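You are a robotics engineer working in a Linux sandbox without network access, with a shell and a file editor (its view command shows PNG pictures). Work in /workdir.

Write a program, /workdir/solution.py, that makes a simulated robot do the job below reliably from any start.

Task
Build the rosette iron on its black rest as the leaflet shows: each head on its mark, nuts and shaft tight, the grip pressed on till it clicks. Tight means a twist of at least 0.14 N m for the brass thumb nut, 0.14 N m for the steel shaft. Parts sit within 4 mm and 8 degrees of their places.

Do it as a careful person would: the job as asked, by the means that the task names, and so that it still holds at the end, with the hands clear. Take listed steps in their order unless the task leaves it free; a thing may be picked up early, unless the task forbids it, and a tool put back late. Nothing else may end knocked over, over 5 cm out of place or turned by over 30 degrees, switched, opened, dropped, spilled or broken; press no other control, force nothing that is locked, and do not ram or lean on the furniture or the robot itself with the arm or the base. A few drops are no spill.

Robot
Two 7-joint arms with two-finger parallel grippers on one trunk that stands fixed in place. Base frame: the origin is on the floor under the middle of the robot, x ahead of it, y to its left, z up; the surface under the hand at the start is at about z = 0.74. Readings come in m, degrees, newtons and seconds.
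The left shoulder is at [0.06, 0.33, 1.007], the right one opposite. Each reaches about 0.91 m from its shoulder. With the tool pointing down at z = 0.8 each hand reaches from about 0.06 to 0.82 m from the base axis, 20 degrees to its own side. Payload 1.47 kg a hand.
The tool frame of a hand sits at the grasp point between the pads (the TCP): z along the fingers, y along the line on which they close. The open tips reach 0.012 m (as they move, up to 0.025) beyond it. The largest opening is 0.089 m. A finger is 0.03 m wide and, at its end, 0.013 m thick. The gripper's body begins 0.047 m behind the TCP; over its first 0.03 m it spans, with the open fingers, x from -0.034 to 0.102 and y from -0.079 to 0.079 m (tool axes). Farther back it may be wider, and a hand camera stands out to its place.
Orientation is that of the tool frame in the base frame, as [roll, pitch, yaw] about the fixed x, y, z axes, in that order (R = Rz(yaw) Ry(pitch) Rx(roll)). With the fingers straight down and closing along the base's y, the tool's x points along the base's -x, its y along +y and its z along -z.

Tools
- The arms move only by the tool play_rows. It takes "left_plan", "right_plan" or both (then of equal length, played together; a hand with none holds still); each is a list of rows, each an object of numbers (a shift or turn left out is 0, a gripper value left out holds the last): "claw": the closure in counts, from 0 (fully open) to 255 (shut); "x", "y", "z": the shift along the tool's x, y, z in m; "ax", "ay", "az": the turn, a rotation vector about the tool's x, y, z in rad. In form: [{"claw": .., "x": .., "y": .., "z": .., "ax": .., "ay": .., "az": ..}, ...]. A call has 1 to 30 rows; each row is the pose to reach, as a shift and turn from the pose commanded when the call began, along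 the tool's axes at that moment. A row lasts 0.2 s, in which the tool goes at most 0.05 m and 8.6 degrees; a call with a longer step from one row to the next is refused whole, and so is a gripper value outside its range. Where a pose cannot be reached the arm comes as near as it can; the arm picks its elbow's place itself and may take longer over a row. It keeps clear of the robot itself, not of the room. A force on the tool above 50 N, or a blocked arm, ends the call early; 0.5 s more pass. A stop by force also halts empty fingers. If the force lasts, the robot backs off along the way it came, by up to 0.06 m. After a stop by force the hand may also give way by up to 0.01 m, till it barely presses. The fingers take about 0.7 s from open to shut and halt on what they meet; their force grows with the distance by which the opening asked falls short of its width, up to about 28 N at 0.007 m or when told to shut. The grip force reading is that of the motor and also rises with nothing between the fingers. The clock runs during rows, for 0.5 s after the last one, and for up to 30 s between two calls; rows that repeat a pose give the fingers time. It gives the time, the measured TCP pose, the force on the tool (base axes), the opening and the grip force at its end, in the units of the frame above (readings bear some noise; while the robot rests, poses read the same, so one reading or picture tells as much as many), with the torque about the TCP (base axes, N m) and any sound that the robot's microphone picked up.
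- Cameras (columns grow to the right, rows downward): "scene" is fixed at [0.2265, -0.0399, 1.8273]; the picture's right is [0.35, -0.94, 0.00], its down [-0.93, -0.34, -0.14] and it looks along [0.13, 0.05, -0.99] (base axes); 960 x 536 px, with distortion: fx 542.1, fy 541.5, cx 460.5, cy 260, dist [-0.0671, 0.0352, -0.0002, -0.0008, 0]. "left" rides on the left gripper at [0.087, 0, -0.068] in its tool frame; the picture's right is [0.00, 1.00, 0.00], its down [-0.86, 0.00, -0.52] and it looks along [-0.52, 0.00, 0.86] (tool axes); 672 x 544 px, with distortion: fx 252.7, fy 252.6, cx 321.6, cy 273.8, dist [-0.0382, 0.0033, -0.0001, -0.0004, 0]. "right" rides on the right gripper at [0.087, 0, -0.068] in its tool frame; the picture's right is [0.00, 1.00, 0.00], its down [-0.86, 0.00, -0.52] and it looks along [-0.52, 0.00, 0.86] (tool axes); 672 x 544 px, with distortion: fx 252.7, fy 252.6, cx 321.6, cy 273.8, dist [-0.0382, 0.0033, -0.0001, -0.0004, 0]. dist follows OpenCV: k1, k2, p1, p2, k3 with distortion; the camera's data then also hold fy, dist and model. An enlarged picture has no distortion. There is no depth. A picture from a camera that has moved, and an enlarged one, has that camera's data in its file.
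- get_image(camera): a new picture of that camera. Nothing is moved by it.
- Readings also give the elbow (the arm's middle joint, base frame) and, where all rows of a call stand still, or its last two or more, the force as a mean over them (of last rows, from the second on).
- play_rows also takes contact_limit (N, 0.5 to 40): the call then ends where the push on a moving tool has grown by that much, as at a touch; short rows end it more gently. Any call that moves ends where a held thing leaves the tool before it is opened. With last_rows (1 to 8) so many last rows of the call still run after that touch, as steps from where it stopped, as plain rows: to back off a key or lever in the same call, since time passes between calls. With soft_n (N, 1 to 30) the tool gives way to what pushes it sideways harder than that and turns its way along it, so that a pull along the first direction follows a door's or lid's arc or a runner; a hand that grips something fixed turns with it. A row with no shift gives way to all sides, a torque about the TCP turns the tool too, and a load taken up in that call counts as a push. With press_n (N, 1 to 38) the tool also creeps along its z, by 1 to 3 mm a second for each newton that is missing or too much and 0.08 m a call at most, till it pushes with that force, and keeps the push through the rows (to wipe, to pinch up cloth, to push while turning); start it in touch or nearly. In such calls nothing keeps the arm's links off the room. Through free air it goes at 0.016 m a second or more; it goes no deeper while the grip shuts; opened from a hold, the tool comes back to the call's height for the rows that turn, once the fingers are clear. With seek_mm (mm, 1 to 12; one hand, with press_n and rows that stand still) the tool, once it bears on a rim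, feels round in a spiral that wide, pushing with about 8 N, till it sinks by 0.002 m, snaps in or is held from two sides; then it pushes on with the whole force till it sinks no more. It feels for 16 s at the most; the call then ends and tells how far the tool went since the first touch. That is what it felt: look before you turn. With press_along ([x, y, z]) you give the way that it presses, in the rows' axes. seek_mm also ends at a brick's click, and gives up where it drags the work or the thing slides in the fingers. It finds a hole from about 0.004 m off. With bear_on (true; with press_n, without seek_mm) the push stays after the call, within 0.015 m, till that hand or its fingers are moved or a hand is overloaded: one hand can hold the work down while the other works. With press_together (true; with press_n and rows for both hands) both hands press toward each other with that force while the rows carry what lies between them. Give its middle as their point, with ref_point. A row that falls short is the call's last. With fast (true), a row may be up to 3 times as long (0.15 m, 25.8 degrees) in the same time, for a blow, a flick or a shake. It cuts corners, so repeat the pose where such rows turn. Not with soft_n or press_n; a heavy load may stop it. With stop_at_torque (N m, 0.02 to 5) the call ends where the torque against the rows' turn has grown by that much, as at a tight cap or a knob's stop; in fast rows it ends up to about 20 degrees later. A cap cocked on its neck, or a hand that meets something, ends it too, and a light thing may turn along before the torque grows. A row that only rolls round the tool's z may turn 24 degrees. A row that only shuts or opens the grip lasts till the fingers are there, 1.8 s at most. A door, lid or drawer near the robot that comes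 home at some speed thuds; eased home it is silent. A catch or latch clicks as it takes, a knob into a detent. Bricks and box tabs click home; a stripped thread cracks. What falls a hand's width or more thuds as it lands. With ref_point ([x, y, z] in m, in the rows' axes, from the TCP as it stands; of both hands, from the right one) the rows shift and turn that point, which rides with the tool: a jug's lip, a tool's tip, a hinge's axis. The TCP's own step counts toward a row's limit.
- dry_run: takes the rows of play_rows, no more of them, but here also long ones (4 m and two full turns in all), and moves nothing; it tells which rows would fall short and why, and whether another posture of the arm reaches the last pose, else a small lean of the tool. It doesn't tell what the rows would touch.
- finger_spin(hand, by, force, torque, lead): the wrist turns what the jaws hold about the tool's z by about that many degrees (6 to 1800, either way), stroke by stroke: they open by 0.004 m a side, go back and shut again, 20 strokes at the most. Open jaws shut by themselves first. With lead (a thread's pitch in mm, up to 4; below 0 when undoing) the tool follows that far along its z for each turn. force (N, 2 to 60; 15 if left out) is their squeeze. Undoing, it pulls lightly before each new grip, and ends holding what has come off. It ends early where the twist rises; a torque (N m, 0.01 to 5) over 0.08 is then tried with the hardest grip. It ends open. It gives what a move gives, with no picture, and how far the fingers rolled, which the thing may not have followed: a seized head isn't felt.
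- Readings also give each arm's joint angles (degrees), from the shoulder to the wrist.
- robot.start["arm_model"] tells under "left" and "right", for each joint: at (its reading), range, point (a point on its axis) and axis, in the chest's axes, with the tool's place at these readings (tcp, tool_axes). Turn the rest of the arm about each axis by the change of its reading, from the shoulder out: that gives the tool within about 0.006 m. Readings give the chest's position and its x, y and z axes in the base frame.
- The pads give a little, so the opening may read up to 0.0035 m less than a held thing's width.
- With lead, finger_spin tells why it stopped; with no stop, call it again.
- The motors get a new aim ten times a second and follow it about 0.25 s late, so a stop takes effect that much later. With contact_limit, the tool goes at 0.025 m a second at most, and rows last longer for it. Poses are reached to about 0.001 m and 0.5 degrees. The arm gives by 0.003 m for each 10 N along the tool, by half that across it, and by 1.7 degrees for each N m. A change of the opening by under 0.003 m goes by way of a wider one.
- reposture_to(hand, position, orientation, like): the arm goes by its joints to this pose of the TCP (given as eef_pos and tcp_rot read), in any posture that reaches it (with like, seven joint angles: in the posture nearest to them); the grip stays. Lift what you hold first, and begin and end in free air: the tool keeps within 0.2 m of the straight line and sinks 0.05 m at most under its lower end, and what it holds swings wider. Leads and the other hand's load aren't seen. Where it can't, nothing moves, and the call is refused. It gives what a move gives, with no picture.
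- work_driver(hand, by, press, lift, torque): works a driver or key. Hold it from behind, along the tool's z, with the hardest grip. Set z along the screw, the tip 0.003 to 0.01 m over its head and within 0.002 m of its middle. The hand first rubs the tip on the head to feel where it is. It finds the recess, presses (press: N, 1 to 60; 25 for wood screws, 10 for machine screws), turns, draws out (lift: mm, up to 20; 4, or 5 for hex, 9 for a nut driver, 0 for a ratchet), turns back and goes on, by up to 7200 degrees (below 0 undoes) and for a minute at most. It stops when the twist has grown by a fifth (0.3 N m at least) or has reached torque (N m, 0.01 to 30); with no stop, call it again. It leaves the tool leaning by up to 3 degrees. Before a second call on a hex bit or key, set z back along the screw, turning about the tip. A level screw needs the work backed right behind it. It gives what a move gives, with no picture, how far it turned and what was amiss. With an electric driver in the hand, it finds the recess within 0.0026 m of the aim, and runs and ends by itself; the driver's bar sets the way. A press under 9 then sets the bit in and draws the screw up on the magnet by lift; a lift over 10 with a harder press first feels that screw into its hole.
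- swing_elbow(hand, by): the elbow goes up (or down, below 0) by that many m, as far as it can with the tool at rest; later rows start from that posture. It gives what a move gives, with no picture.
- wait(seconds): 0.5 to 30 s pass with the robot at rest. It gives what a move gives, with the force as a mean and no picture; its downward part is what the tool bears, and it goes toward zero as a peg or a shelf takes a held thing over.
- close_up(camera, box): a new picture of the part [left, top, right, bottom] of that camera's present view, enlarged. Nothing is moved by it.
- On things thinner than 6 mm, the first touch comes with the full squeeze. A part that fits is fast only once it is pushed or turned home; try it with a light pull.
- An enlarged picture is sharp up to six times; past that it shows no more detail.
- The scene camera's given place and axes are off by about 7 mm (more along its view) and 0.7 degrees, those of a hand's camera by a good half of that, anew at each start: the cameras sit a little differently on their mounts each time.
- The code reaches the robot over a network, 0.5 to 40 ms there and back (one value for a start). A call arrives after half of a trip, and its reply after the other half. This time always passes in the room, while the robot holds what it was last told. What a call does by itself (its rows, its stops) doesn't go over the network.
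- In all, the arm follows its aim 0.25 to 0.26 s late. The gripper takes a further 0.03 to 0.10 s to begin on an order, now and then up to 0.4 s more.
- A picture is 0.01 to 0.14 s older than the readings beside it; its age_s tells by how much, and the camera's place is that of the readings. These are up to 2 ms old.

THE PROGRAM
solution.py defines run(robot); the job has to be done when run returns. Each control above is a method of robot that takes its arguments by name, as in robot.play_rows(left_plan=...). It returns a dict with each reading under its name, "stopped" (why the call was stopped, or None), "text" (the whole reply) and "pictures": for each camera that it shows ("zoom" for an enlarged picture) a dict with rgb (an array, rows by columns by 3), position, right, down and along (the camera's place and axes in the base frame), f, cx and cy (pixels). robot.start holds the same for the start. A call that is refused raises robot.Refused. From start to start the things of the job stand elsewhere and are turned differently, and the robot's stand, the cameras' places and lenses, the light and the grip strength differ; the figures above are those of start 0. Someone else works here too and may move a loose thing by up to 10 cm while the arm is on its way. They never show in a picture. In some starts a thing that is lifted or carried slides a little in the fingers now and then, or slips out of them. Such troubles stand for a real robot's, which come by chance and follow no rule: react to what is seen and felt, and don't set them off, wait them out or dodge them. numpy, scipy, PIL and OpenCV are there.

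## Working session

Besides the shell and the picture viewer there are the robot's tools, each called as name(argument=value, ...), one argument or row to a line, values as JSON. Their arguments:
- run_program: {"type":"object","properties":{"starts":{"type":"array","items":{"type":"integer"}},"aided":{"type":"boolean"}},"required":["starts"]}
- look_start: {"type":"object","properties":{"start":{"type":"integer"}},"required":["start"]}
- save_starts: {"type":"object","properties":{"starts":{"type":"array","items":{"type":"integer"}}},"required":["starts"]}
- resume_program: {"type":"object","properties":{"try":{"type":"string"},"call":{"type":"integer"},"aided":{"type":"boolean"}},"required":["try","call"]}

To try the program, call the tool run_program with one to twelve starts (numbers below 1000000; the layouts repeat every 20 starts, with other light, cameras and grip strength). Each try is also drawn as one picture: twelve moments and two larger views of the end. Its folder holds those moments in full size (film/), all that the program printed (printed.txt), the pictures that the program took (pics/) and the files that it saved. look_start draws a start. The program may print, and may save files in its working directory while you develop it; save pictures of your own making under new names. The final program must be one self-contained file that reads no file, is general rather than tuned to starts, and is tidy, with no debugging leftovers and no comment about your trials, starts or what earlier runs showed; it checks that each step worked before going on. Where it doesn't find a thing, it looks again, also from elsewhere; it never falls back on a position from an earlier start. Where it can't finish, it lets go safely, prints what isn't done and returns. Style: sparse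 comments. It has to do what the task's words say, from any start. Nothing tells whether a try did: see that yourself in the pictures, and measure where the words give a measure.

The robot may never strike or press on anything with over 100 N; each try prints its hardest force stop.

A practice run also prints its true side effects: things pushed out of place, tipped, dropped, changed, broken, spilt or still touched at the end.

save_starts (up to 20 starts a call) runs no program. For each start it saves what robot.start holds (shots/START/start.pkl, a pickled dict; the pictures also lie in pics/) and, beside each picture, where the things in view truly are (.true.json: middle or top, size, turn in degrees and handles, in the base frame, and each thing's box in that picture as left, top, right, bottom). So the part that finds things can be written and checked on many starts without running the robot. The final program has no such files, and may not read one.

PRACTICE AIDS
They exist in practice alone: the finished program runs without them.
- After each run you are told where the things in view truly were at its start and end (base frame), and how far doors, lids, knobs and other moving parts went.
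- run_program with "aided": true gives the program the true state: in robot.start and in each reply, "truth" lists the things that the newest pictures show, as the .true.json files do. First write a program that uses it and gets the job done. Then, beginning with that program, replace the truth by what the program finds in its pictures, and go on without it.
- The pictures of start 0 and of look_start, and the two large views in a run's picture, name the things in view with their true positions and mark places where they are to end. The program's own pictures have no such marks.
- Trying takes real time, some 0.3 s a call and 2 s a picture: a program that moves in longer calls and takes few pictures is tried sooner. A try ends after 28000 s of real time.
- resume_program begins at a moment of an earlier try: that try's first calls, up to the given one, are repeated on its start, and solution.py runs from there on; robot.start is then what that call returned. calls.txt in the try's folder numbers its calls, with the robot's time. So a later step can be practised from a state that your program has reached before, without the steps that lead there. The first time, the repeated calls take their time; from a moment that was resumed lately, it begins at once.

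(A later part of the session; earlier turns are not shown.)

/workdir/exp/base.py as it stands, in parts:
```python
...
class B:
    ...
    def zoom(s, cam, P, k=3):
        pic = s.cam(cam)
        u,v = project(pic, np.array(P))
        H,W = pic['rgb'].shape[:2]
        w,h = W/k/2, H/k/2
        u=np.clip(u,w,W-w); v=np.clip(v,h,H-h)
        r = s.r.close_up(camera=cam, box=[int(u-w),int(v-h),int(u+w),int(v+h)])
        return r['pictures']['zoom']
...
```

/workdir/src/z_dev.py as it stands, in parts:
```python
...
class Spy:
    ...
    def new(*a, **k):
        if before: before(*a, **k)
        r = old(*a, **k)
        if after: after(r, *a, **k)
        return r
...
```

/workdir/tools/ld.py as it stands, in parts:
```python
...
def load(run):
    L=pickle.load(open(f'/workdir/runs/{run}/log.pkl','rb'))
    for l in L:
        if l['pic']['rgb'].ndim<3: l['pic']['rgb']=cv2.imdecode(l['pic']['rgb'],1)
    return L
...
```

View /workdir/runs/013_start29/film.png

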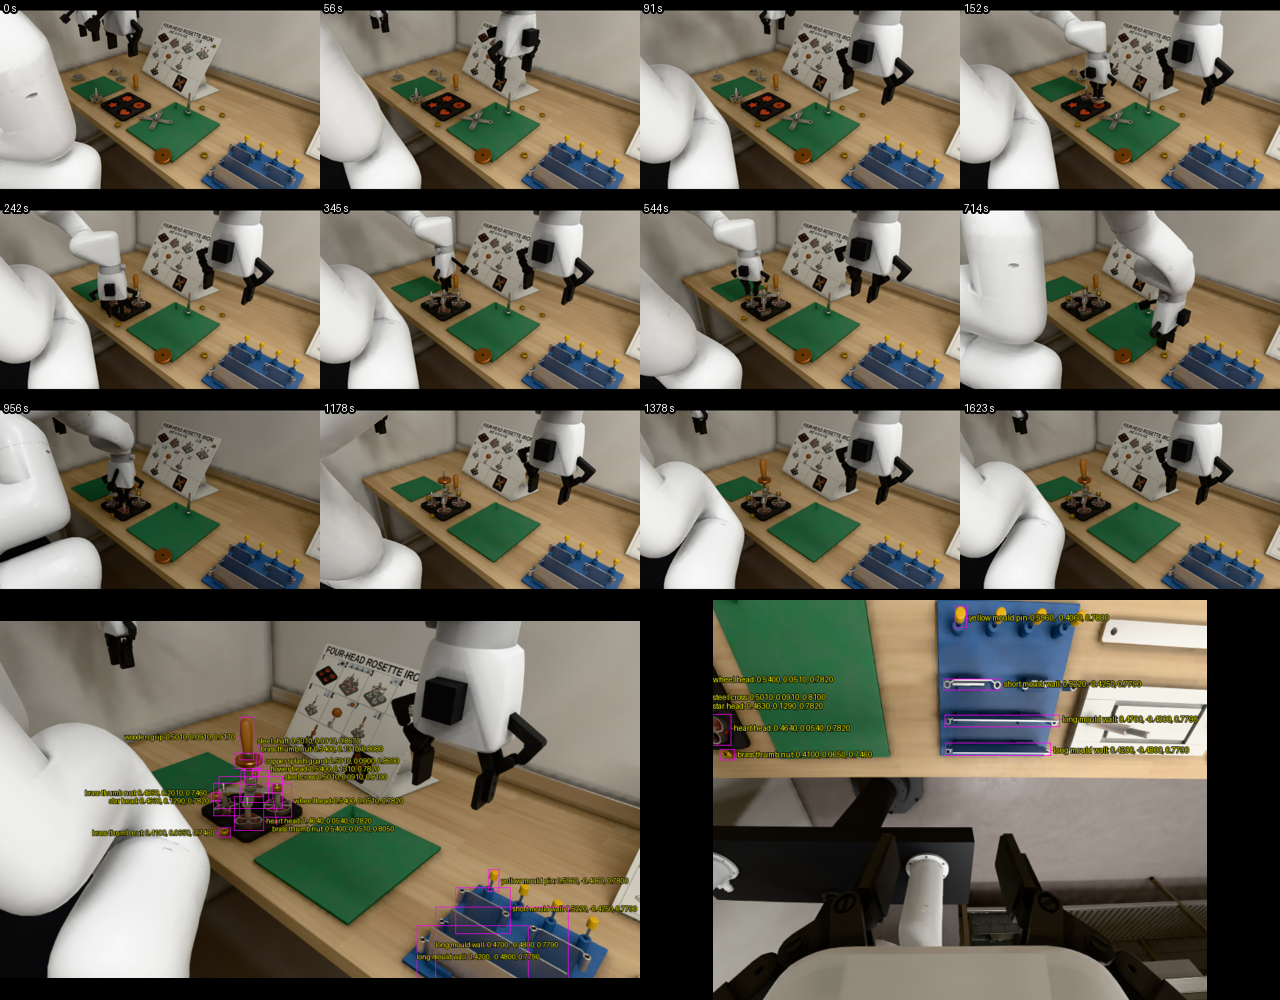

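```bash
cd /workdir && python3 - <<'E'
import pickle
V=pickle.load(open('runs/013_start29/views.pkl','rb'))
last={}
for v in V:
    if v['n']<425: continue
    s=[(t['name'],t['centre'],t['yaw'],t.get('size')) for t in v['truth'] if any(k in t['name'] for k in ('shaft','guard','grip')) ]
    if v['n']>515 and v['n']<575: print(v['n'],v['tag'],s)
print(V[-1]['truth'][0])
E
ls runs/013_start29/pics | wc -l; ls runs/013_start29/film
```

```text
516 peek [('copper splash guard', [0.389, -0.235, 0.752], 169.0, [0.056, 0.053, 0.01]), ('steel shaft', [0.501, 0.09, 0.867], 133.0, [0.023, 0.022, 0.102]), ('wooden grip', [0.633, 0.176, 0.782], 11.0, [0.027, 0.027, 0.084])]
518 screw_shaft [('copper splash guard', [0.389, -0.235, 0.752], 169.0, [0.056, 0.053, 0.01]), ('steel shaft', [0.501, 0.09, 0.867], 133.0, [0.023, 0.022, 0.102]), ('wooden grip', [0.633, 0.176, 0.782], 11.0, [0.027, 0.027, 0.084])]
520 look_over [('copper splash guard', [0.389, -0.235, 0.752], 169.0, [0.056, 0.053, 0.01]), ('steel shaft', [0.501, 0.09, 0.867], 133.0, [0.023, 0.022, 0.102]), ('wooden grip', [0.633, 0.176, 0.782], 11.0, [0.027, 0.027, 0.084])]
522 pick [('copper splash guard', [0.389, -0.235, 0.752], 169.0, [0.056, 0.053, 0.01]), ('steel shaft', [0.501, 0.09, 0.867], 133.0, [0.023, 0.022, 0.102]), ('wooden grip', [0.633, 0.176, 0.782], 11.0, [0.027, 0.027, 0.084])]
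527 present [('copper splash guard', [0.501, 0.095, 0.973], -165.0, [0.056, 0.053, 0.01]), ('steel shaft', [0.501, 0.09, 0.867], 133.0, [0.023, 0.022, 0.102]), ('wooden grip', [0.633, 0.176, 0.782], 11.0, [0.027, 0.027, 0.084])]
536 look_over [('copper splash guard', [0.5, 0.089, 0.869], -165.0, [0.056, 0.053, 0.01]), ('steel shaft', [0.5, 0.09, 0.867], 133.0, [0.023, 0.022, 0.102]), ('wooden grip', [0.633, 0.176, 0.782], 11.0, [0.027, 0.027, 0.084])]
538 pick [('copper splash guard', [0.5, 0.089, 0.869], -165.0, [0.056, 0.053, 0.01]), ('steel shaft', [0.5, 0.09, 0.867], 133.0, [0.023, 0.022, 0.102]), ('wooden grip', [0.633, 0.176, 0.782], 11.0, [0.027, 0.027, 0.084])]
543 present [('copper splash guard', [0.5, 0.089, 0.869], -165.0, [0.056, 0.053, 0.01]), ('steel shaft', [0.5, 0.09, 0.867], 133.0, [0.023, 0.022, 0.102]), ('wooden grip', [0.506, 0.093, 0.99], -4.0, [0.027, 0.027, 0.084])]
560 look_over [('copper splash guard', [0.501, 0.09, 0.869], -170.0, [0.056, 0.053, 0.01]), ('steel shaft', [0.501, 0.091, 0.867], 130.0, [0.023, 0.022, 0.102]), ('wooden grip', [0.501, 0.091, 0.917], -8.0, [0.027, 0.027, 0.084])]
562 look_over [('copper splash guard', [0.501, 0.09, 0.869], -170.0, [0.056, 0.053, 0.01]), ('steel shaft', [0.501, 0.091, 0.867], 130.0, [0.023, 0.022, 0.102]), ('wooden grip', [0.501, 0.091, 0.917], -8.0, [0.027, 0.027, 0.084])]
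564 look_over [('copper splash guard', [0.501, 0.09, 0.869], -170.0, [0.056, 0.053, 0.01]), ('steel shaft', [0.501, 0.091, 0.867], 130.0, [0.023, 0.022, 0.102]), ('wooden grip', [0.501, 0.091, 0.917], -8.0, [0.027, 0.027, 0.084])]
566 look_over [('copper splash guard', [0.501, 0.09, 0.869], -170.0, [0.056, 0.053, 0.01]), ('steel shaft', [0.501, 0.091, 0.867], 130.0, [0.023, 0.022, 0.102]), ('wooden grip', [0.501, 0.091, 0.917], -8.0, [0.027, 0.027, 0.084])]
569 look_over [('copper splash guard', [0.501, 0.09, 0.869], -170.0, [0.056, 0.053, 0.01]), ('steel shaft', [0.501, 0.091, 0.867], 130.0, [0.023, 0.022, 0.102]), ('wooden grip', [0.501, 0.091, 0.917], -8.0, [0.027, 0.027, 0.084])]
571 look_over [('copper splash guard', [0.501, 0.09, 0.869], -170.0, [0.056, 0.053, 0.01]), ('steel shaft', [0.501, 0.091, 0.867], 130.0, [0.023, 0.022, 0.102]), ('wooden grip', [0.501, 0.091, 0.917], -8.0, [0.027, 0.027, 0.084])]
573 look_over [('copper splash guard', [0.501, 0.09, 0.869], -170.0, [0.056, 0.053, 0.01]), ('steel shaft', [0.501, 0.091, 0.867], 130.0, [0.023, 0.022, 0.102]), ('wooden grip', [0.501, 0.091, 0.917], -8.0, [0.027, 0.027, 0.084])]
{'name': 'star head', 'centre': [0.463, 0.129, 0.782], 'size': [0.057, 0.054, 0.066], 'yaw': -128.0, 'tilt': 0, 'foot_top_z': [0.749, 0.815]}
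522
00_0s.png
01_56s.png
02_91s.png
03_152s.png
04_242s.png
05_345s.png
06_544s.png
07_714s.png
08_956s.png
09_1178s.png
10_1378s.png
11_1623s.png
```

```bash
cd /workdir && cat tools/mont.py; python3 - <<'E'
import pickle,glob
from PIL import Image
V=pickle.load(open('runs/013_start29/views.pkl','rb'))
P=sorted(glob.glob('runs/013_start29/pics/*zoom.png'))
print(len(V),len(P),P[:3])
idx={v['n']:i for i,v in enumerate(V)}
ims=[Image.open(P[idx[n]]) for n in (431,436,518,527)]
W=sum(i.width for i in ims[:2]); H=ims[0].height*2
M=Image.new('RGB',(W,H))
for k,i in enumerate(ims): M.paste(i,((k%2)*ims[0].width,(k//2)*ims[0].height))
M.save('v/m.png'); print(M.size)
E
```

```text
import sys,cv2,numpy as np
# mont.py out cols scale files...
out,cols,sc=sys.argv[1],int(sys.argv[2]),float(sys.argv[3])
ims=[]
for f in sys.argv[4:]:
    im=cv2.imread(f)
    im=cv2.resize(im,None,fx=sc,fy=sc,interpolation=cv2.INTER_AREA if sc<1 else cv2.INTER_CUBIC)
    cv2.putText(im,'/'.join(f.split('/')[-3:]).replace('/pics','').replace('.png',''),(3,14),0,0.45,(255,0,255),1)
    ims.append(im)
H=max(i.shape[0] for i in ims);W=max(i.shape[1] for i in ims)
rows=(len(ims)+cols-1)//cols
M=np.zeros((rows*H,cols*W,3),np.uint8)
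for k,im in enumerate(ims):
    M[k//cols*H:k//cols*H+im.shape[0],k%cols*W:k%cols*W+im.shape[1]]=im
cv2.imwrite(out,M)
258 258 ['runs/013_start29/pics/006_zoom.png', 'runs/013_start29/pics/010_zoom.png', 'runs/013_start29/pics/012_zoom.png']
(1344, 1088)
```

View /workdir/v/m.png

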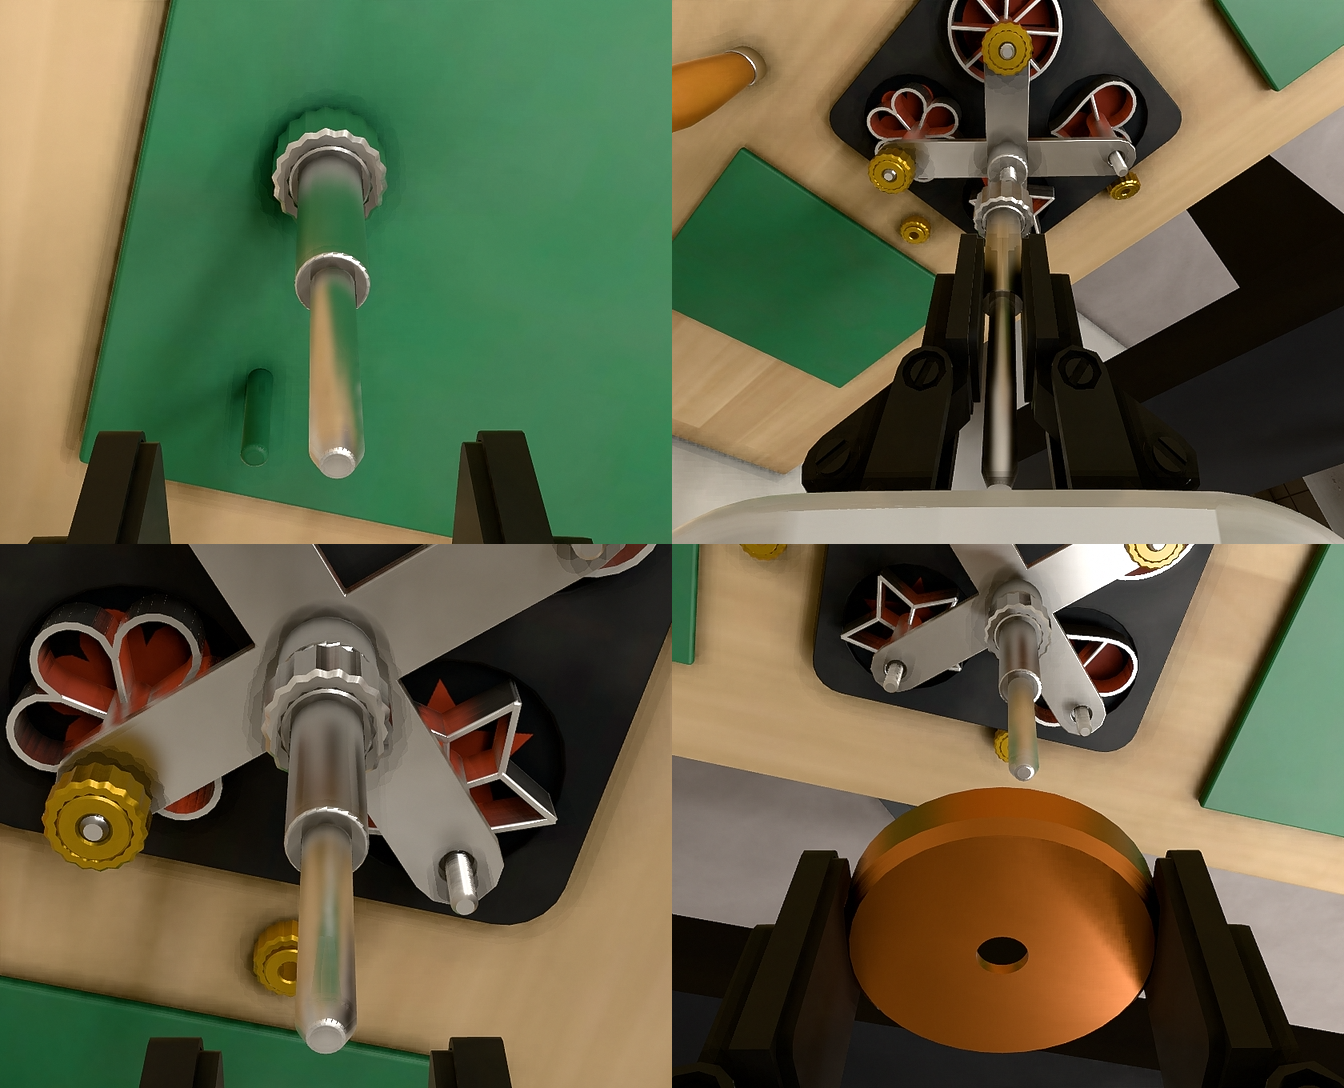

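```bash
cd /workdir && for r in 012_start22 013_start21 013_start22 013_start23 013_start26 013_start33 013_start34 013_start39; do echo == $r; grep -h "TROUBLE\|FAILED" runs/$r/trace.txt | cut -c1-150 | head -24; done
```

```text
== 012_start22
[186 808] TROUBLE the right hand has no room or reach there
[186 808] TROUBLE the right hand has no room or reach there
[186 808] TROUBLE the right hand has no room or reach there
[186 808] TROUBLE the right hand has no room or reach there
[186 808] TROUBLE the right hand has no room or reach there
[186 808] TROUBLE the right hand has no room or reach there
[186 808] FAILED the nut on the heart head cpu 74
== 013_start21
[231 400] TROUBLE the nut is not where it was
[360 593] TROUBLE the right hand has no room or reach there
[360 593] TROUBLE the right hand has no room or reach there
[360 593] TROUBLE the right hand has no room or reach there
[360 593] TROUBLE the right hand has no room or reach there
[360 593] TROUBLE the right hand has no room or reach there
[360 593] TROUBLE the right hand has no room or reach there
[360 593] FAILED the nut on the heart head cpu 103
== 013_start22
[227 411] TROUBLE the left arm did not get through: stopped in row 7 (left hand): the held thing left the tool; the commanded pose is now the measured
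[236 429] TROUBLE the right arm did not get through: stopped in row 7 (right hand): the held thing left the tool; the commanded pose is now the measur
[294 527] TROUBLE the right arm did not get through: stopped in row 7 (right hand): the held thing left the tool; the commanded pose is now the measur
[300 542] TROUBLE the nut is not where it was
[306 557] TROUBLE the nut is not where it was
[315 582] TROUBLE the right arm did not get through: it fell short
[316 583] TROUBLE the right arm did not get through: it fell short
[317 584] TROUBLE the right arm did not get through: it fell short
[317 584] FAILED the nut on the wheel head cpu 132
[318 584] TROUBLE the right arm did not get through: it fell short
== 013_start23
[266 504] TROUBLE the right arm did not get through: it fell short
[434 787] TROUBLE the nut was not found
[492 892] TROUBLE the nut was not found
[550 998] TROUBLE the nut was not found
[608 1108] TROUBLE the nut was not found
[666 1218] TROUBLE the nut was not found
[724 1319] TROUBLE the nut was not found
[724 1319] FAILED the nut on the heart head cpu 290
== 013_start26
[78 152] TROUBLE the left arm did not get through: stopped in row 16 (left hand): the arm was blocked (forearm on something outside); the commanded po
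[86 180] TROUBLE the left arm did not get through: stopped in row 5 (left hand): the arm was blocked (forearm on something outside); the commanded pos
[109 234] TROUBLE the wheel head is not on its mark
[172 346] TROUBLE the cross did not go home
[184 370] TROUBLE the right arm did not get through: stopped in row 8 (right hand): the held thing left the tool; the commanded pose is now the measur
[215 432] TROUBLE the fingers missed the nut
[219 437] TROUBLE the nut is not where it was
[457 979] TROUBLE the right arm did not get through: stopped in row 8 (right hand): the held thing left the tool; the commanded pose is now the measur
[559 1152] TROUBLE the right arm did not get through: stopped in row 17 (right hand): the held thing left the tool; the commanded pose is now the meas
[598 1222] TROUBLE the left arm did not get through: it fell short
[652 1301] TROUBLE the grip was not found
[710 1386] TROUBLE the grip was not found
[770 1472] TROUBLE the grip was not found
[828 1559] TROUBLE the grip was not found
[888 1648] TROUBLE the grip was not found
[888 1648] FAILED the grip cpu 206
== 013_start33
[73 132] TROUBLE the left arm did not get through: stopped in row 13 (left hand): the arm was blocked; the commanded pose is now the measured one
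[178 328] TROUBLE the fingers met something beside the nut
[472 1032] TROUBLE the right arm did not get through: it fell short
[527 1118] TROUBLE the grip was not found
[585 1209] TROUBLE the grip was not found
[643 1296] TROUBLE the grip was not found
[701 1382] TROUBLE the grip was not found
[759 1468] TROUBLE the grip was not found
[759 1468] FAILED the grip cpu 195
== 013_start34
[531 1140] TROUBLE the left arm did not get through: it fell short
[585 1216] TROUBLE the grip was not found
[643 1297] TROUBLE the grip was not found
[701 1378] TROUBLE the grip was not found
[759 1457] TROUBLE the grip was not found
[817 1537] TROUBLE the grip was not found
[817 1537] FAILED the grip cpu 146
== 013_start39
[97 194] TROUBLE the left arm did not get through: stopped in row 5 (left hand): the arm was blocked (hand on something outside); the commanded pose i
[117 246] TROUBLE the left arm did not get through: it fell short
[176 401] TROUBLE the wheel could not be taken square
[224 515] TROUBLE the wheel could not be taken square
[272 631] TROUBLE the wheel could not be taken square
[320 747] TROUBLE the wheel could not be taken square
[320 747] FAILED the wheel head cpu 195
```

```bash
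cd /workdir && cat > tools/tr.sh <<'E'
#!/bin/bash
# tr.sh run from to [width]
awk -v a=$2 -v b=$3 '{n=substr($1,2)+0; if(n>=a&&n<=b)print}' /workdir/runs/$1/trace.txt | grep -v "  look \(left\|right\)" | sed 's/; the commanded pose is now the measured one//; s/play_rows//; s/contact_limit/cl/; s/stopped in row/stop/; s/(left hand)//; s/(right hand)//; s/   */ /g' | cut -c1-${4:-210}
E
chmod +x tools/tr.sh; tools/tr.sh 013_start22 218 240; echo; tools/tr.sh 013_start22 286 318
```

```text
[218 390] l reposture_to 0 [489.5 29.6 859.8] [179.5, -0.4, -108.6] F [-0.2, 0.3, 0.2] Mz 0.02 gap 0.0289 q [34, 18, 1, 113, 0, 50, -74] 
[219 390] l 2 [489.6 29.7 859.6] [179.5, -0.4, -108.6] F [0.1, 0.3, -0.1] Mz 0.02 gap 0.0289 q [34, 18, 1, 113, 0, 50, -74] 
[220 393] l 7 [537.1 -86.4 952.2] [179.9, -0.1, -119.8] F [-0.5, -0.1, -0.4] Mz -0.02 gap 0.0289 q [38, 34, 5, 72, -3, 74, -77] 
[221 393] stock nut 0.515 -0.122 3.21, guard 0.629 -0.055 1.47, grip 0.594 0.034 1.43, shaft 0.588 -0.256 1.30, nut 0.640 -0.362 3.05, nut 0.529 -0.404 2.95
[222 397] l 7 [ 515.4 -121.8 815.4] [-180.0, -0.6, -119.7] F [-0.3, 0.1, -0.5] Mz 0.0 gap 0.0364 q [42, 43, 3, 81, -2, 56, -74] 
[223 397] measure nut [ 515.1 -121.6 739.7] yaw 0.2 tilt 0.0 score 0.32 ERR [ 0.1 0.4 -0.3] tyaw 0.0 ttilt 0
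[224 404] l 10 [ 515.5 -120.8 814.3] [-179.7, 0.0, -89.8] F [0.2, 0.2, 0.2] Mz 0.0 gap 0.0364 q [46, 42, -2, 81, 2, 56, -46] 
[225 407] l 12 {'cl': 4} [ 515. -122.1 765.2] [-179.8, 0.1, -89.8] F [-0.1, 0.3, -0.4] Mz 0.02 gap 0.0364 q [46, 47, -2, 82, 1, 51, -46] 
[226 408] l 1 [ 515.1 -122.2 765.3] [-179.8, 0.1, -89.8] F [-1.1, 0.1, -1.3] Mz 0.01 gap 0.0215 q [46, 47, -2, 82, 1, 51, -46] 
[227 411] l 10 [463.5 -41.8 874.6] [-179.5, -0.1, -74.5] F [1.4, 0.3, 0.2] Mz 0.03 gap 0.0001 q [46, 20, -4, 107, 1, 53, -33] stop 7 : the held thing left the tool
[227 411] TROUBLE the left arm did not get through: stop 7 : the held thing left the tool
[228 414] l 13 [ 419.2 330.4 1040.6] [180.0, 0.3, 0.1] F [-0.5, -0.5, -0.2] Mz 0.01 gap 0.0001 q [24, -25, -20, 127, -8, 77, 8] 
[229 417] r 12 [ 627.5 -323.1 948.9] [179.8, -0.3, -74.1] F [0.5, -0.5, -0.2] Mz 0.0 gap 0.0323 q [0, 20, 1, 95, -1, 66, 75] 
[230 417] stock guard 0.629 -0.055 1.47, grip 0.594 0.034 1.43, shaft 0.588 -0.256 1.30, nut 0.641 -0.359 2.84, nut 0.524 -0.400 3.03
[231 421] r 6 [ 636.6 -353.5 814.7] [-178.9, -11.2, -73.8] F [0.4, -0.7, -0.2] Mz -0.04 gap 0.0367 q [3, 29, -3, 106, -14, 42, 84] 
[232 421] measure nut [ 636.9 -358.2 750.1] yaw 1.7 tilt 0.0 score 0.39 ERR [ 0.9 -0.2 2.1] tyaw 0.0 ttilt 0
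[233 423] r 3 [ 637.5 -360. 812.6] [-180.0, -0.1, -73.3] F [-1.0, -0.7, -0.7] Mz 0.0 gap 0.0367 q [-5, 31, 2, 101, -2, 48, 72] 
[234 426] r 10 {'cl': 4} [ 636.6 -360.6 775.7] [-180.0, -0.1, -73.3] F [0.1, -0.3, 0.8] Mz -0.01 gap 0.0367 q [-5, 35, 2, 102, -2, 43, 72] 
[235 427] r 1 [ 637.1 -360.1 775.7] [-180.0, -0.1, -73.3] F [-0.3, 0.1, -0.4] Mz 0.0 gap 0.0203 q [-5, 35, 2, 102, -2, 43, 72] 
[236 429] r 18 [ 586.7 -273.4 886.6] [-179.9, 0.0, -60.2] F [-1.2, 1.7, -0.1] Mz 0.02 gap 0.0 q [0, 16, 6, 110, -2, 54, 68] stop 7 : the held thing left the tool
[236 429] TROUBLE the right arm did not get through: stop 7 : the held thing left the tool
[237 432] r 7 [ 514.1 -363.3 950. ] [179.6, -0.3, -75.7] F [-0.3, 0.0, -0.2] Mz -0.02 gap 0.0 q [-5, -2, 1, 122, 0, 60, 72] 
[238 432] stock guard 0.629 -0.055 1.47, grip 0.594 0.034 1.43, shaft 0.588 -0.256 1.30, nut 0.527 -0.398 3.13
[239 435] r 7 [ 526.4 -399.2 814.3] [-180.0, -1.9, -75.7] F [0.5, -0.4, -0.5] Mz -0.02 gap 0.0359 q [-6, 13, -2, 128, -2, 38, 70] 
[240 435] measure nut [ 527.1 -399.3 747.5] yaw -0.0 tilt 0.0 score 0.34 ERR [ 0.1 0.7 -0.5] tyaw 0.0 ttilt 0

[286 509] stock guard 0.629 -0.056 1.27, grip 0.594 0.034 1.43, shaft 0.587 -0.256 1.27, nut 0.516 -0.125 3.14, nut 0.689 -0.342 3.00
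[287 513] r 9 [496.9 -89.2 952.2] [-179.9, 0.3, -60.0] F [-0.3, 0.4, 0.1] Mz 0.0 gap 0.0289 q [30, 6, -2, 112, 1, 62, 88] 
[288 513] stock guard 0.630 -0.056 1.35, grip 0.594 0.034 1.43, shaft 0.587 -0.256 1.27, nut 0.516 -0.125 3.02, nut 0.689 -0.342 3.00
[289 517] r 7 [ 516.5 -126.8 813. ] [-179.1, 2.7, -59.9] F [-0.6, 0.0, -0.3] Mz 0.0 gap 0.0358 q [26, 18, -3, 122, 6, 40, 79] 
[290 517] measure nut [ 516. -124.5 740.5] yaw 0.4 tilt 0.0 score 0.36 ERR [0. 0.5 0.5] tyaw -0.0 ttilt 0
[291 521] r 3 [ 516.3 -123.9 813.9] [179.8, 0.1, -74.6] F [-0.9, -0.3, 0.1] Mz 0.0 gap 0.0358 q [30, 18, -6, 121, 3, 41, 97] 
[292 524] r 12 {'cl': 4} [ 516.3 -124.9 766.3] [179.8, 0.2, -74.6] F [-0.6, -0.5, 0.9] Mz 0.02 gap 0.0358 q [30, 24, -6, 122, 4, 35, 96] 
[293 525] r 1 [ 516.2 -124.9 766.2] [180.0, -0.3, -74.5] F [-0.4, -1.0, -0.6] Mz -0.01 gap 0.0209 q [30, 24, -6, 122, 4, 34, 96] 
[294 527] r 9 [502.5 -83.4 874.4] [179.7, -0.1, -59.3] F [0.0, 1.8, 0.3] Mz 0.01 gap 0.0002 q [32, 13, -3, 116, 1, 51, 88] stop 7 : the held thing left the tool
[294 527] TROUBLE the right arm did not get through: stop 7 : the held thing left the tool
[295 531] r 14 [ 699.6 -307.3 952.4] [180.0, 0.1, -105.3] F [-0.5, 0.1, 0.0] Mz -0.02 gap 0.0002 q [12, 36, -16, 70, 10, 75, 102] 
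[296 531] stock guard 0.630 -0.056 1.35, grip 0.594 0.034 1.43, shaft 0.587 -0.256 1.27, nut 0.691 -0.342 3.28
[297 536] r 12 [ 690.2 -347.6 815.8] [-178.2, 5.4, -74.9] F [-0.2, -0.4, -0.3] Mz 0.02 gap 0.0361 q [3, 41, -9, 85, 14, 56, 64] 
[298 536] measure nut [ 691.1 -336.1 741. ] yaw 1.2 tilt 40.7 score 0.19 ERR [ 1.4 2. -4.5] tyaw 0.0 ttilt 90
[299 542] r 8 [ 682.6 -317. 1011.4] [-179.9, 0.0, -75.0] F [0.8, -0.7, -1.2] Mz -0.01 gap 0.0361 q [9, 32, -11, 67, 6, 82, 73] 
[300 542] stock guard 0.630 -0.056 1.35, grip 0.594 0.034 1.43, shaft 0.587 -0.256 1.27, nut 0.692 -0.337 2.89
[300 542] TROUBLE the nut is not where it was
[301 547] r 12 [ 722. -310.5 949. ] [180.0, 0.1, -135.0] F [-0.1, 1.1, -0.4] Mz 0.01 gap 0.0361 q [13, 43, -20, 60, 14, 79, 130] 
[302 547] stock guard 0.630 -0.056 1.35, grip 0.594 0.034 1.43, shaft 0.587 -0.256 1.27, nut 0.692 -0.337 2.84
[303 551] r 11 [ 688.2 -339.2 815.8] [178.5, 1.7, -135.1] F [1.1, 0.3, -0.3] Mz 0.02 gap 0.0361 q [12, 41, -18, 85, 17, 56, 124] 
[304 551] measure nut [ 694.2 -338.6 738.5] yaw 0.6 tilt 15.1 score 0.19 ERR [ 3. 4.5 -5.8] tyaw 0.0 ttilt 90
[305 557] r 9 [ 713.9 -316.7 1009. ] [-180.0, 0.3, -135.2] F [0.5, 0.5, 0.3] Mz 0.0 gap 0.0361 q [11, 42, -20, 52, 13, 88, 131] 
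[306 557] stock guard 0.630 -0.056 1.35, grip 0.594 0.034 1.43, shaft 0.587 -0.256 1.21, nut 0.692 -0.337 2.89
[306 557] TROUBLE the nut is not where it was
[307 561] r 5 [ 719.4 -309.6 951.2] [-179.8, 0.1, -135.2] F [-0.3, 0.0, 0.5] Mz 0.03 gap 0.0361 q [13, 42, -20, 61, 13, 79, 131] 
[308 561] stock guard 0.630 -0.056 1.35, grip 0.594 0.034 1.43, shaft 0.587 -0.256 1.21, nut 0.693 -0.337 2.80
[309 564] r 11 [ 687.7 -340.2 815.1] [-178.7, 5.2, -150.0] F [-0.7, 0.4, -0.3] Mz 0.01 gap 0.0361 q [15, 38, -20, 92, 19, 48, 137] 
[310 564] measure nut [ 695.2 -340.2 741.5] yaw -0.3 tilt 30.0 score 0.20 ERR [ 2.2 1.9 -3.3] tyaw 0.0 ttilt 90
[311 572] r 15 [ 686.8 -341.2 949.1] [-174.8, -1.9, -63.8] F [0.2, -0.3, -0.7] Mz -0.03 gap 0.0361 q [7, 28, -10, 85, 6, 63, 59] 
[312 575] r 14 [ 685.8 -340.2 814.3] [179.9, -6.1, -1.2] F [-0.2, 0.2, 0.3] Mz 0.02 gap 0.0361 q [0, 36, 0, 95, 0, 43, 0] 
[313 578] r 13 {'cl': 4} [ 690.3 -340.4 767.5] [179.9, -6.1, -1.2] F [-0.4, 1.0, 0.0] Mz -0.02 gap 0.0361 q [0, 41, 0, 94, 0, 39, 0] 
[314 579] r 1 [ 690.2 -340.5 767.6] [179.9, -6.1, -1.2] F [0.8, 0.5, -0.4] Mz 0.02 gap 0.0232 q [0, 41, 0, 94, 0, 39, 0] 
[315 582] r 16 [ 693.5 -340.5 960.2] [179.9, 12.7, -0.8] F [-0.1, -0.1, -0.8] Mz -0.03 gap 0.0232 q [-1, 61, 0, 22, 0, 109, 0] right hand out of reach, approached as far as the arm can: row 8 (row 8: the arm is
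[315 582] TROUBLE the right arm did not get through: it fell short
[316 583] r 10 [ 691. -340.8 966.6] [180.0, 12.7, -0.8] F [0.5, 0.3, -0.6] Mz -0.01 gap 0.0232 q [-1, 60, 0, 23, 0, 109, 0] right hand out of reach, approached as far as the arm can: row 1 (row 1: the arm is st
[316 583] TROUBLE the right arm did not get through: it fell short
[317 584] r 9 [ 691.1 -340.8 967.2] [180.0, 12.7, -0.8] F [-0.9, 0.0, -0.4] Mz 0.04 gap 0.0232 q [-1, 60, 0, 23, 0, 109, 0] right hand out of reach, approached as far as the arm can: row 1 (row 1: the arm is st
[317 584] TROUBLE the right arm did not get through: it fell short
[317 584] FAILED the nut on the wheel head cpu 132
[318 584] r 9 [ 691.1 -340.8 967.2] [180.0, 12.7, -0.8] F [0.7, 0.0, -0.4] Mz -0.01 gap 0.0232 q [-1, 60, 0, 23, 0, 109, 0] right hand out of reach, approached as far as the arm can: row 1 (row 1: the arm is st
[318 584] TROUBLE the right arm did not get through: it fell short
[318 584] Traceback (most recent call last):
```

```bash
cd /workdir && tools/tr.sh 013_start26 72 110 190; echo; tools/tr.sh 013_start26 178 190;  echo; tools/tr.sh 013_start26 454 464; echo; tools/tr.sh 013_start26 556 566
```

```text
[72 128] l 1 [440.7 29.8 793.6] [179.6, -0.3, -119.9] F [-0.9, -0.1, 0.0] Mz 0.0 gap 0.0238 q [42, 18, -4, 125, 3, 37, -84] 
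[73 129] l 5 [441.5 28.8 863.3] [179.6, -0.3, -119.9] F [-1.1, -0.1, 0.3] Mz -0.01 gap 0.0238 q [42, 11, -4, 122, 1, 48, -83] 
[74 129] DONE the flower head cpu 46
[74 129] STEP the wheel head
[75 136] l 17 [369.5 143.5 928. ] [179.7, 0.2, 10.0] F [-0.1, 0.4, 0.1] Mz 0.0 gap 0.0238 q [35, -18, -4, 142, -1, 56, 42] 
[76 140] l 17 [304.5 250.3 980.1] [179.9, 0.0, 131.8] F [0.7, 0.9, 0.2] Mz -0.02 gap 0.0238 q [6, -46, 10, 152, 7, 74, 142] 
[77 140] stock cross 0.382 -0.196 2.02, shaft 0.520 -0.220 1.24, nut 0.580 -0.069 2.97, guard 0.586 -0.347 1.74, nut 0.526 -0.422 3.00, nut 0.349 -0.405 2.47, nut 0.432 -0.415 2.85, grip 0.4
[78 152] l 19 [282.8 281.1 886.2] [-178.8, 2.9, 24.9] F [-0.7, -0.3, -0.5] Mz -0.01 gap 0.0356 q [26, -45, -14, 166, -10, 62, 46] the left forearm leant on something, up to 75 N | hardest pr
[78 152] TROUBLE the left arm did not get through: stop 16 : the arm was blocked (forearm on something outside)
[79 158] l 15 [299.8 247.6 979.7] [179.8, 0.2, 126.2] F [-0.3, 0.1, 0.3] Mz -0.01 gap 0.0356 q [4, -47, 12, 152, 9, 74, 136] hardest press of base, trunk or arm so far: 75 N
[80 158] stock cross 0.382 -0.196 2.02, shaft 0.520 -0.220 1.24, nut 0.580 -0.069 2.97, guard 0.586 -0.347 1.74, nut 0.526 -0.422 3.00, nut 0.349 -0.405 2.47, nut 0.432 -0.415 2.85, grip 0.4
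[81 170] l 18 [281.6 282.7 844.8] [179.7, 3.6, 6.5] F [-0.4, 1.2, 0.3] Mz 0.02 gap 0.0356 q [28, -40, -20, 170, -14, 52, 29] hardest press of base, trunk or arm so far: 75 N
[82 170] measure wheel [282.2 281. 744. ] yaw 21.7 tilt 8.7 score 0.45 ERR [ 0.2 -0.3 -0.4] tyaw 0.3 ttilt 9
[83 173] l 2 [281.9 282.4 844.2] [179.7, 3.5, 6.5] F [0.3, 1.2, 0.2] Mz 0.01 gap 0.0356 q [28, -40, -20, 170, -14, 52, 29] hardest press of base, trunk or arm so far: 75 N
[84 177] l 15 {'cl': 4} [277.5 281.1 787.8] [179.7, 3.6, 6.5] F [0.1, 0.1, -0.3] Mz 0.0 gap 0.0356 q [28, -27, -22, 175, -16, 35, 28] hardest press of base, trunk or arm so far: 75 N
[85 178] l 1 [277.5 281.2 787.8] [179.4, 3.2, 6.5] F [0.7, -0.3, 0.2] Mz -0.02 gap 0.0121 q [28, -28, -23, 175, -16, 35, 28] hardest press of base, trunk or arm so far: 75 N
[86 180] l 11 [278.8 281.5 880.1] [-179.8, 3.1, 6.9] F [-0.3, -0.5, -0.5] Mz -0.02 gap 0.0121 q [25, -46, -14, 167, -10, 61, 28] the left forearm leant on something, up to 75 N | hardest pre
[86 180] TROUBLE the left arm did not get through: stop 5 : the arm was blocked (forearm on something outside)
[87 183] l 10 [365.9 191. 812.2] [-179.9, 12.0, -24.9] F [1.0, 0.7, -0.9] Mz 0.01 gap 0.0121 q [40, -1, -16, 145, 0, 48, 0] hardest press of base, trunk or arm so far: 75 N
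[88 186] l 15 {'cl': 3} [364.9 190. 788.4] [-179.9, 12.0, -24.8] F [0.0, 0.3, -0.2] Mz 0.02 gap 0.0121 q [40, 3, -15, 146, 1, 44, -1] hardest press of base, trunk or arm so far: 75 N | stop 
[89 187] l 1 [364.9 190.1 788.4] [180.0, 12.0, -24.3] F [0.9, 0.3, 0.0] Mz 0.02 gap 0.0237 q [40, 3, -15, 146, 1, 44, -1] hardest press of base, trunk or arm so far: 75 N
[90 189] l 5 [378.2 183.9 860.3] [-179.9, 12.0, -24.4] F [-0.7, 0.2, -0.1] Mz -0.02 gap 0.0237 q [40, -5, -15, 139, -1, 57, 1] hardest press of base, trunk or arm so far: 75 N
[91 192] l 7 [326.4 209. 984.7] [179.7, 0.1, -24.8] F [0.1, 0.0, 0.6] Mz -0.02 gap 0.0237 q [38, -37, -12, 146, -7, 71, 6] hardest press of base, trunk or arm so far: 75 N
[92 192] stock cross 0.382 -0.196 2.02, shaft 0.520 -0.220 1.24, nut 0.580 -0.069 2.97, guard 0.586 -0.347 1.74, nut 0.526 -0.422 3.00, nut 0.349 -0.405 2.47, nut 0.432 -0.415 2.85, grip 0.4
[93 197] l 6 [363.8 190.7 846.7] [179.9, -0.2, -24.8] F [-0.5, -0.4, -0.3] Mz 0.0 gap 0.0358 q [38, -15, -14, 154, -6, 40, 4] hardest press of base, trunk or arm so far: 75 N
[94 197] measure wheel [363.1 191. 745. ] yaw -10.0 tilt 0.0 score 0.66 ERR [ 0.1 -0. -0. ] tyaw 0.0 ttilt 0
[95 199] l 2 [363.9 190.8 845.7] [179.9, -0.2, -25.3] F [-0.3, -0.4, -0.6] Mz 0.03 gap 0.0358 q [39, -15, -14, 154, -6, 40, 4] hardest press of base, trunk or arm so far: 75 N
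[96 202] l 14 {'cl': 4} [363.2 189.9 788.6] [179.9, -0.2, -25.3] F [1.0, 0.9, -0.2] Mz -0.03 gap 0.0358 q [39, -4, -15, 157, -2, 27, 1] hardest press of base, trunk or arm so far: 75 N
[97 204] l 1 [363.2 189.8 788.4] [179.9, -0.2, -25.3] F [-0.3, 0.4, -0.1] Mz -0.01 gap 0.012 q [39, -4, -15, 157, -2, 27, 1] hardest press of base, trunk or arm so far: 75 N
[98 207] l 14 [439.6 -49.7 817.6] [-179.7, -0.4, -60.3] F [-0.3, 0.8, -0.7] Mz 0.04 gap 0.012 q [50, 24, -6, 112, 3, 44, -17] hardest press of base, trunk or arm so far: 75 N
[99 207] prior [-0.7 0. 43.4] yaw -15.3 tilt 179.8
[99 207] hold wheel [-1.6 0.4 43.6] yaw -15.1 tilt 179.7 score 0.52 ERR [ 0.4 0.2 -0.3] tyaw 0.2 ttilt 0
[99 207] insert at [440.3 -50. 748.6] yaw -45.1 tilt 0.0
[100 208] l 2 [441.1 -50. 799.3] [179.7, -0.1, -60.3] F [-0.4, -0.8, 0.0] Mz 0.0 gap 0.012 q [49, 26, -5, 112, 4, 42, -18] hardest press of base, trunk or arm so far: 75 N
[101 209] l 5 {'cl': 3} [441.4 -51.6 795.5] [179.7, -0.1, -60.3] F [-0.3, 0.7, -0.4] Mz -0.03 gap 0.012 q [49, 27, -5, 112, 4, 42, -18] hardest press of base, trunk or arm so far: 75 N | sto
[102 210] l 2 [442.4 -50.7 799.6] [179.7, -0.1, -60.3] F [0.7, 0.7, 0.1] Mz -0.02 gap 0.012 q [49, 26, -5, 112, 4, 42, -18] hardest press of base, trunk or arm so far: 75 N
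[103 212] l 5 {'cl': 3} [441.7 -51.5 795.6] [179.7, -0.1, -60.3] F [-0.4, 0.4, 1.1] Mz 0.02 gap 0.012 q [49, 26, -5, 112, 4, 42, -18] hardest press of base, trunk or arm so far: 75 N | stop 
[104 213] l 2 [441.6 -51.3 799.3] [179.7, -0.1, -60.3] F [0.2, -0.6, -0.4] Mz 0.0 gap 0.012 q [49, 26, -5, 112, 4, 42, -18] hardest press of base, trunk or arm so far: 75 N
[105 214] l 5 {'cl': 3} [441.6 -51.3 795.2] [179.7, -0.1, -60.3] F [-0.9, 0.7, 0.0] Mz 0.0 gap 0.012 q [49, 26, -5, 112, 4, 42, -18] hardest press of base, trunk or arm so far: 75 N | stop 4
[106 231] l 3 {'press_n': 8, 'seek_mm': 4} [440.4 -51.9 791.7] [-179.9, 0.0, -60.4] F [2.6, 4.7, 5.1] Mz 0.0 gap 0.012 q [49, 27, -4, 112, 2, 41, -17] the left tool went since the first touc
[106 231] inserted off [-0.2 -1.2 -0.6] yaw -0.3 tilt 0.4
[107 232] l 1 [440.3 -51.7 791.6] [-179.9, 0.0, -60.4] F [-0.2, 0.7, 0.4] Mz -0.03 gap 0.0243 q [49, 27, -4, 112, 2, 41, -17] hardest press of base, trunk or arm so far: 75 N
[108 234] l 5 [438.4 -53.2 861. ] [179.9, -0.5, -60.8] F [0.0, -0.6, -0.4] Mz -0.01 gap 0.0243 q [48, 20, -3, 110, 2, 50, -17] hardest press of base, trunk or arm so far: 75 N
[109 234] TROUBLE the wheel head is not on its mark
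[110 237] l 6 [412.6 -19.9 983.1] [179.8, -0.3, -52.2] F [0.3, 0.0, 0.5] Mz 0.01 gap 0.0243 q [48, 4, -4, 109, 1, 66, -8] hardest press of base, trunk or arm so far: 75 N

[178 359] stock shaft 0.520 -0.220 1.24, nut 0.579 -0.069 2.75, guard 0.586 -0.347 1.74, nut 0.526 -0.422 3.00, nut 0.349 -0.405 2.47, nut 0.432 -0.415 2.85, grip 0.432 0.143 1.41, cross 0.703 -0.433 1.76
[179 363] r 7 [ 702.2 -431.4 814.6] [179.2, 0.2, -20.1] F [-0.1, 1.1, 0.2] Mz -0.03 gap 0.0401 q [-9, 45, 0, 77, -1, 58, 12] hardest press of base, trunk or arm so far: 75 N
[180 363] measure cross [ 703.2 -433. 740.4] yaw -20.3 tilt 0.0 score 0.59 ERR [ 1.2 -0. 0.4] tyaw 0.3 ttilt 0
[181 364] r 2 [ 703. -432. 814.9] [180.0, -0.2, -20.1] F [0.1, -0.7, -0.8] Mz -0.01 gap 0.0401 q [-10, 45, 1, 78, -1, 58, 12] hardest press of base, trunk or arm so far: 75 N
[182 367] r 11 {'cl': 4} [ 702.9 -433.3 770.7] [180.0, -0.1, -20.1] F [-0.5, 0.4, -0.8] Mz 0.01 gap 0.0401 q [-10, 49, 1, 78, -1, 53, 11] hardest press of base, trunk or arm so far: 75 N
[183 368] r 1 [ 703. -433.2 770.8] [180.0, -0.1, -20.1] F [0.2, -0.5, 0.1] Mz 0.01 gap 0.02 q [-10, 49, 1, 78, -1, 53, 11] hardest press of base, trunk or arm so far: 75 N
[184 370] r 21 [ 644. -343.8 917.4] [-179.7, -0.2, -16.2] F [0.3, 1.6, 1.5] Mz 0.01 gap 0.0 q [-4, 24, 3, 94, -1, 62, 15] hardest press of base, trunk or arm so far: 75 N | stop 8 : the held thing left the tool
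[184 370] TROUBLE the right arm did not get through: stop 8 : the held thing left the tool
[185 374] r 13 [ 356.7 -77. 1028.5] [-179.9, -0.1, -80.2] F [0.0, -0.5, -0.6] Mz 0.03 gap 0.0 q [15, -19, 22, 124, 7, 73, 114] hardest press of base, trunk or arm so far: 75 N
[186 374] stock shaft 0.520 -0.220 1.24, nut 0.579 -0.069 2.75, guard 0.586 -0.347 1.74, nut 0.526 -0.422 3.00, nut 0.349 -0.405 2.47, nut 0.432 -0.415 2.85, grip 0.432 0.143 1.41
[187 377] r 7 [ 556.1 -77.2 1029.2] [179.8, -0.1, -80.2] F [0.0, -0.1, 0.0] Mz 0.02 gap 0.0 q [11, 17, 19, 86, -5, 78, 111] hardest press of base, trunk or arm so far: 75 N
[188 377] stock shaft 0.521 -0.220 1.55, nut 0.582 -0.072 3.04, guard 0.586 -0.347 1.74, nut 0.526 -0.422 3.00, nut 0.349 -0.405 2.47, nut 0.432 -0.415 2.85, grip 0.432 0.143 1.41
[189 381] r 8 [ 554.7 -315.8 1030.6] [179.9, 0.1, -80.1] F [-0.4, -0.5, 0.0] Mz -0.02 gap 0.0 q [-5, 3, 7, 103, 0, 74, 82] hardest press of base, trunk or arm so far: 75 N
[190 381] stock shaft 0.521 -0.220 1.55, nut 0.582 -0.072 3.04, guard 0.586 -0.347 1.54, nut 0.529 -0.424 1.99, nut 0.349 -0.405 2.47, nut 0.434 -0.417 2.02, grip 0.432 0.143 1.41, cross 0.702 -0.433 1.81

[454 972] r 2 [ 520.9 -219.8 884.5] [-179.9, 0.0, -30.0] F [-0.6, -0.5, -0.2] Mz 0.0 gap 0.0357 q [14, 6, -1, 124, 0, 50, 43] hardest press of base, trunk or arm so far: 75 N
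[455 976] r 19 {'cl': 4} [ 520.4 -218.6 810.2] [-179.9, 0.0, -30.0] F [-0.4, 0.2, -1.1] Mz 0.03 gap 0.0357 q [14, 14, 0, 127, 0, 38, 43] hardest press of base, trunk or arm so far: 75 N
[456 977] r 1 [ 520.4 -218.8 810.2] [-180.0, 0.0, -30.0] F [0.5, -0.3, -0.7] Mz 0.01 gap 0.0129 q [14, 14, 0, 127, 0, 38, 43] hardest press of base, trunk or arm so far: 75 N
[457 979] r 13 [ 469. -129.4 908. ] [-179.9, 0.0, -17.2] F [-1.6, 3.4, 0.3] Mz 0.02 gap 0.0001 q [20, 1, 6, 126, 0, 53, 43] hardest press of base, trunk or arm so far: 75 N | stop 8 : the held thing left the to
[457 979] TROUBLE the right arm did not get through: stop 8 : the held thing left the tool
[458 982] r 10 [ 359.5 -77.9 1031. ] [-180.0, -0.1, -80.4] F [0.3, 0.5, 0.3] Mz -0.04 gap 0.0001 q [21, -18, 16, 124, 5, 73, 116] hardest press of base, trunk or arm so far: 75 N
[459 982] stock guard 0.586 -0.347 1.54, grip 0.432 0.143 1.41, nut 0.279 -0.487 3.70
[460 984] r 7 [ 555.8 -78.2 1031. ] [180.0, -0.1, -80.3] F [0.1, 0.5, 0.6] Mz -0.01 gap 0.0001 q [16, 16, 13, 87, -4, 78, 110] hardest press of base, trunk or arm so far: 75 N
[461 984] stock guard 0.586 -0.347 1.54, grip 0.432 0.143 1.41, nut 0.279 -0.487 3.70, shaft 0.517 -0.223 1.59
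[462 987] r 8 [ 554.1 -315.2 1032.6] [180.0, -0.1, -80.3] F [0.2, -0.2, 0.0] Mz -0.03 gap 0.0001 q [1, 3, 1, 103, 0, 74, 82] hardest press of base, trunk or arm so far: 75 N
[463 987] stock guard 0.586 -0.347 1.51, grip 0.432 0.143 1.41, nut 0.279 -0.487 3.70, shaft 0.517 -0.223 1.59
[464 990] r 7 [ 353.8 -314.9 1031.6] [180.0, -0.1, -80.3] F [0.4, -0.2, -0.4] Mz 0.0 gap 0.0001 q [1, -37, 2, 139, 1, 78, 82] hardest press of base, trunk or arm so far: 75 N

[556 1144] r 2 [ 595.2 -350.4 815.3] [177.2, 8.2, -45.5] F [0.9, 0.2, 0.0] Mz 0.01 gap 0.0758 q [-3, 29, 0, 103, 4, 57, 39] hardest press of base, trunk or arm so far: 75 N
[557 1147] r 13 {'cl': 4} [ 588.1 -348.7 765.4] [177.2, 8.3, -45.5] F [-0.4, -0.1, 0.2] Mz 0.0 gap 0.0758 q [-3, 33, 0, 106, 5, 50, 39] hardest press of base, trunk or arm so far: 75 N
[558 1148] r 1 [ 588.7 -348. 765.7] [177.1, 8.3, -45.1] F [0.0, 0.6, 0.2] Mz 0.03 gap 0.0558 q [-3, 33, 0, 106, 5, 50, 38] hardest press of base, trunk or arm so far: 75 N
[559 1152] r 17 [402.1 -13.8 989.5] [-179.8, 0.1, -0.1] F [-0.5, 0.5, -0.4] Mz 0.02 gap 0.0 q [21, -2, 22, 115, 1, 66, 42] heard: thud | hardest press of base, trunk or arm so far: 75 N | stop 17 : the held thi
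[559 1152] TROUBLE the right arm did not get through: stop 17 : the held thing left the tool
[560 1155] r 12 [ 355.4 -73.9 1030.6] [179.8, -0.1, -80.1] F [-0.2, -0.2, 0.0] Mz -0.02 gap 0.0 q [14, -18, 24, 124, 8, 74, 114] hardest press of base, trunk or arm so far: 75 N
[561 1155] stock grip 0.432 0.143 1.41, nut 0.279 -0.487 3.63, guard 0.448 -0.118 1.24
[562 1158] r 8 [ 555.6 -73.1 1032.2] [179.8, -0.1, -80.1] F [-0.3, -0.2, 0.3] Mz 0.0 gap 0.0 q [10, 17, 21, 86, -6, 79, 112] hardest press of base, trunk or arm so far: 75 N
[563 1158] stock grip 0.432 0.143 1.41, nut 0.279 -0.487 3.63, guard 0.447 -0.119 1.03
[564 1160] r 9 [ 554.5 -316.1 1031.1] [-180.0, 0.0, -80.0] F [0.1, 0.0, -1.0] Mz -0.02 gap 0.0 q [-7, 3, 8, 103, 0, 74, 82] hardest press of base, trunk or arm so far: 75 N
[565 1160] stock grip 0.432 0.143 1.41, nut 0.279 -0.487 3.63, guard 0.447 -0.119 1.03
[566 1163] r 7 [ 354.2 -315.9 1028.3] [-180.0, 0.0, -80.0] F [0.4, -0.1, 0.6] Mz 0.0 gap 0.0 q [-6, -37, 6, 139, 4, 78, 79] hardest press of base, trunk or arm so far: 75 N
```

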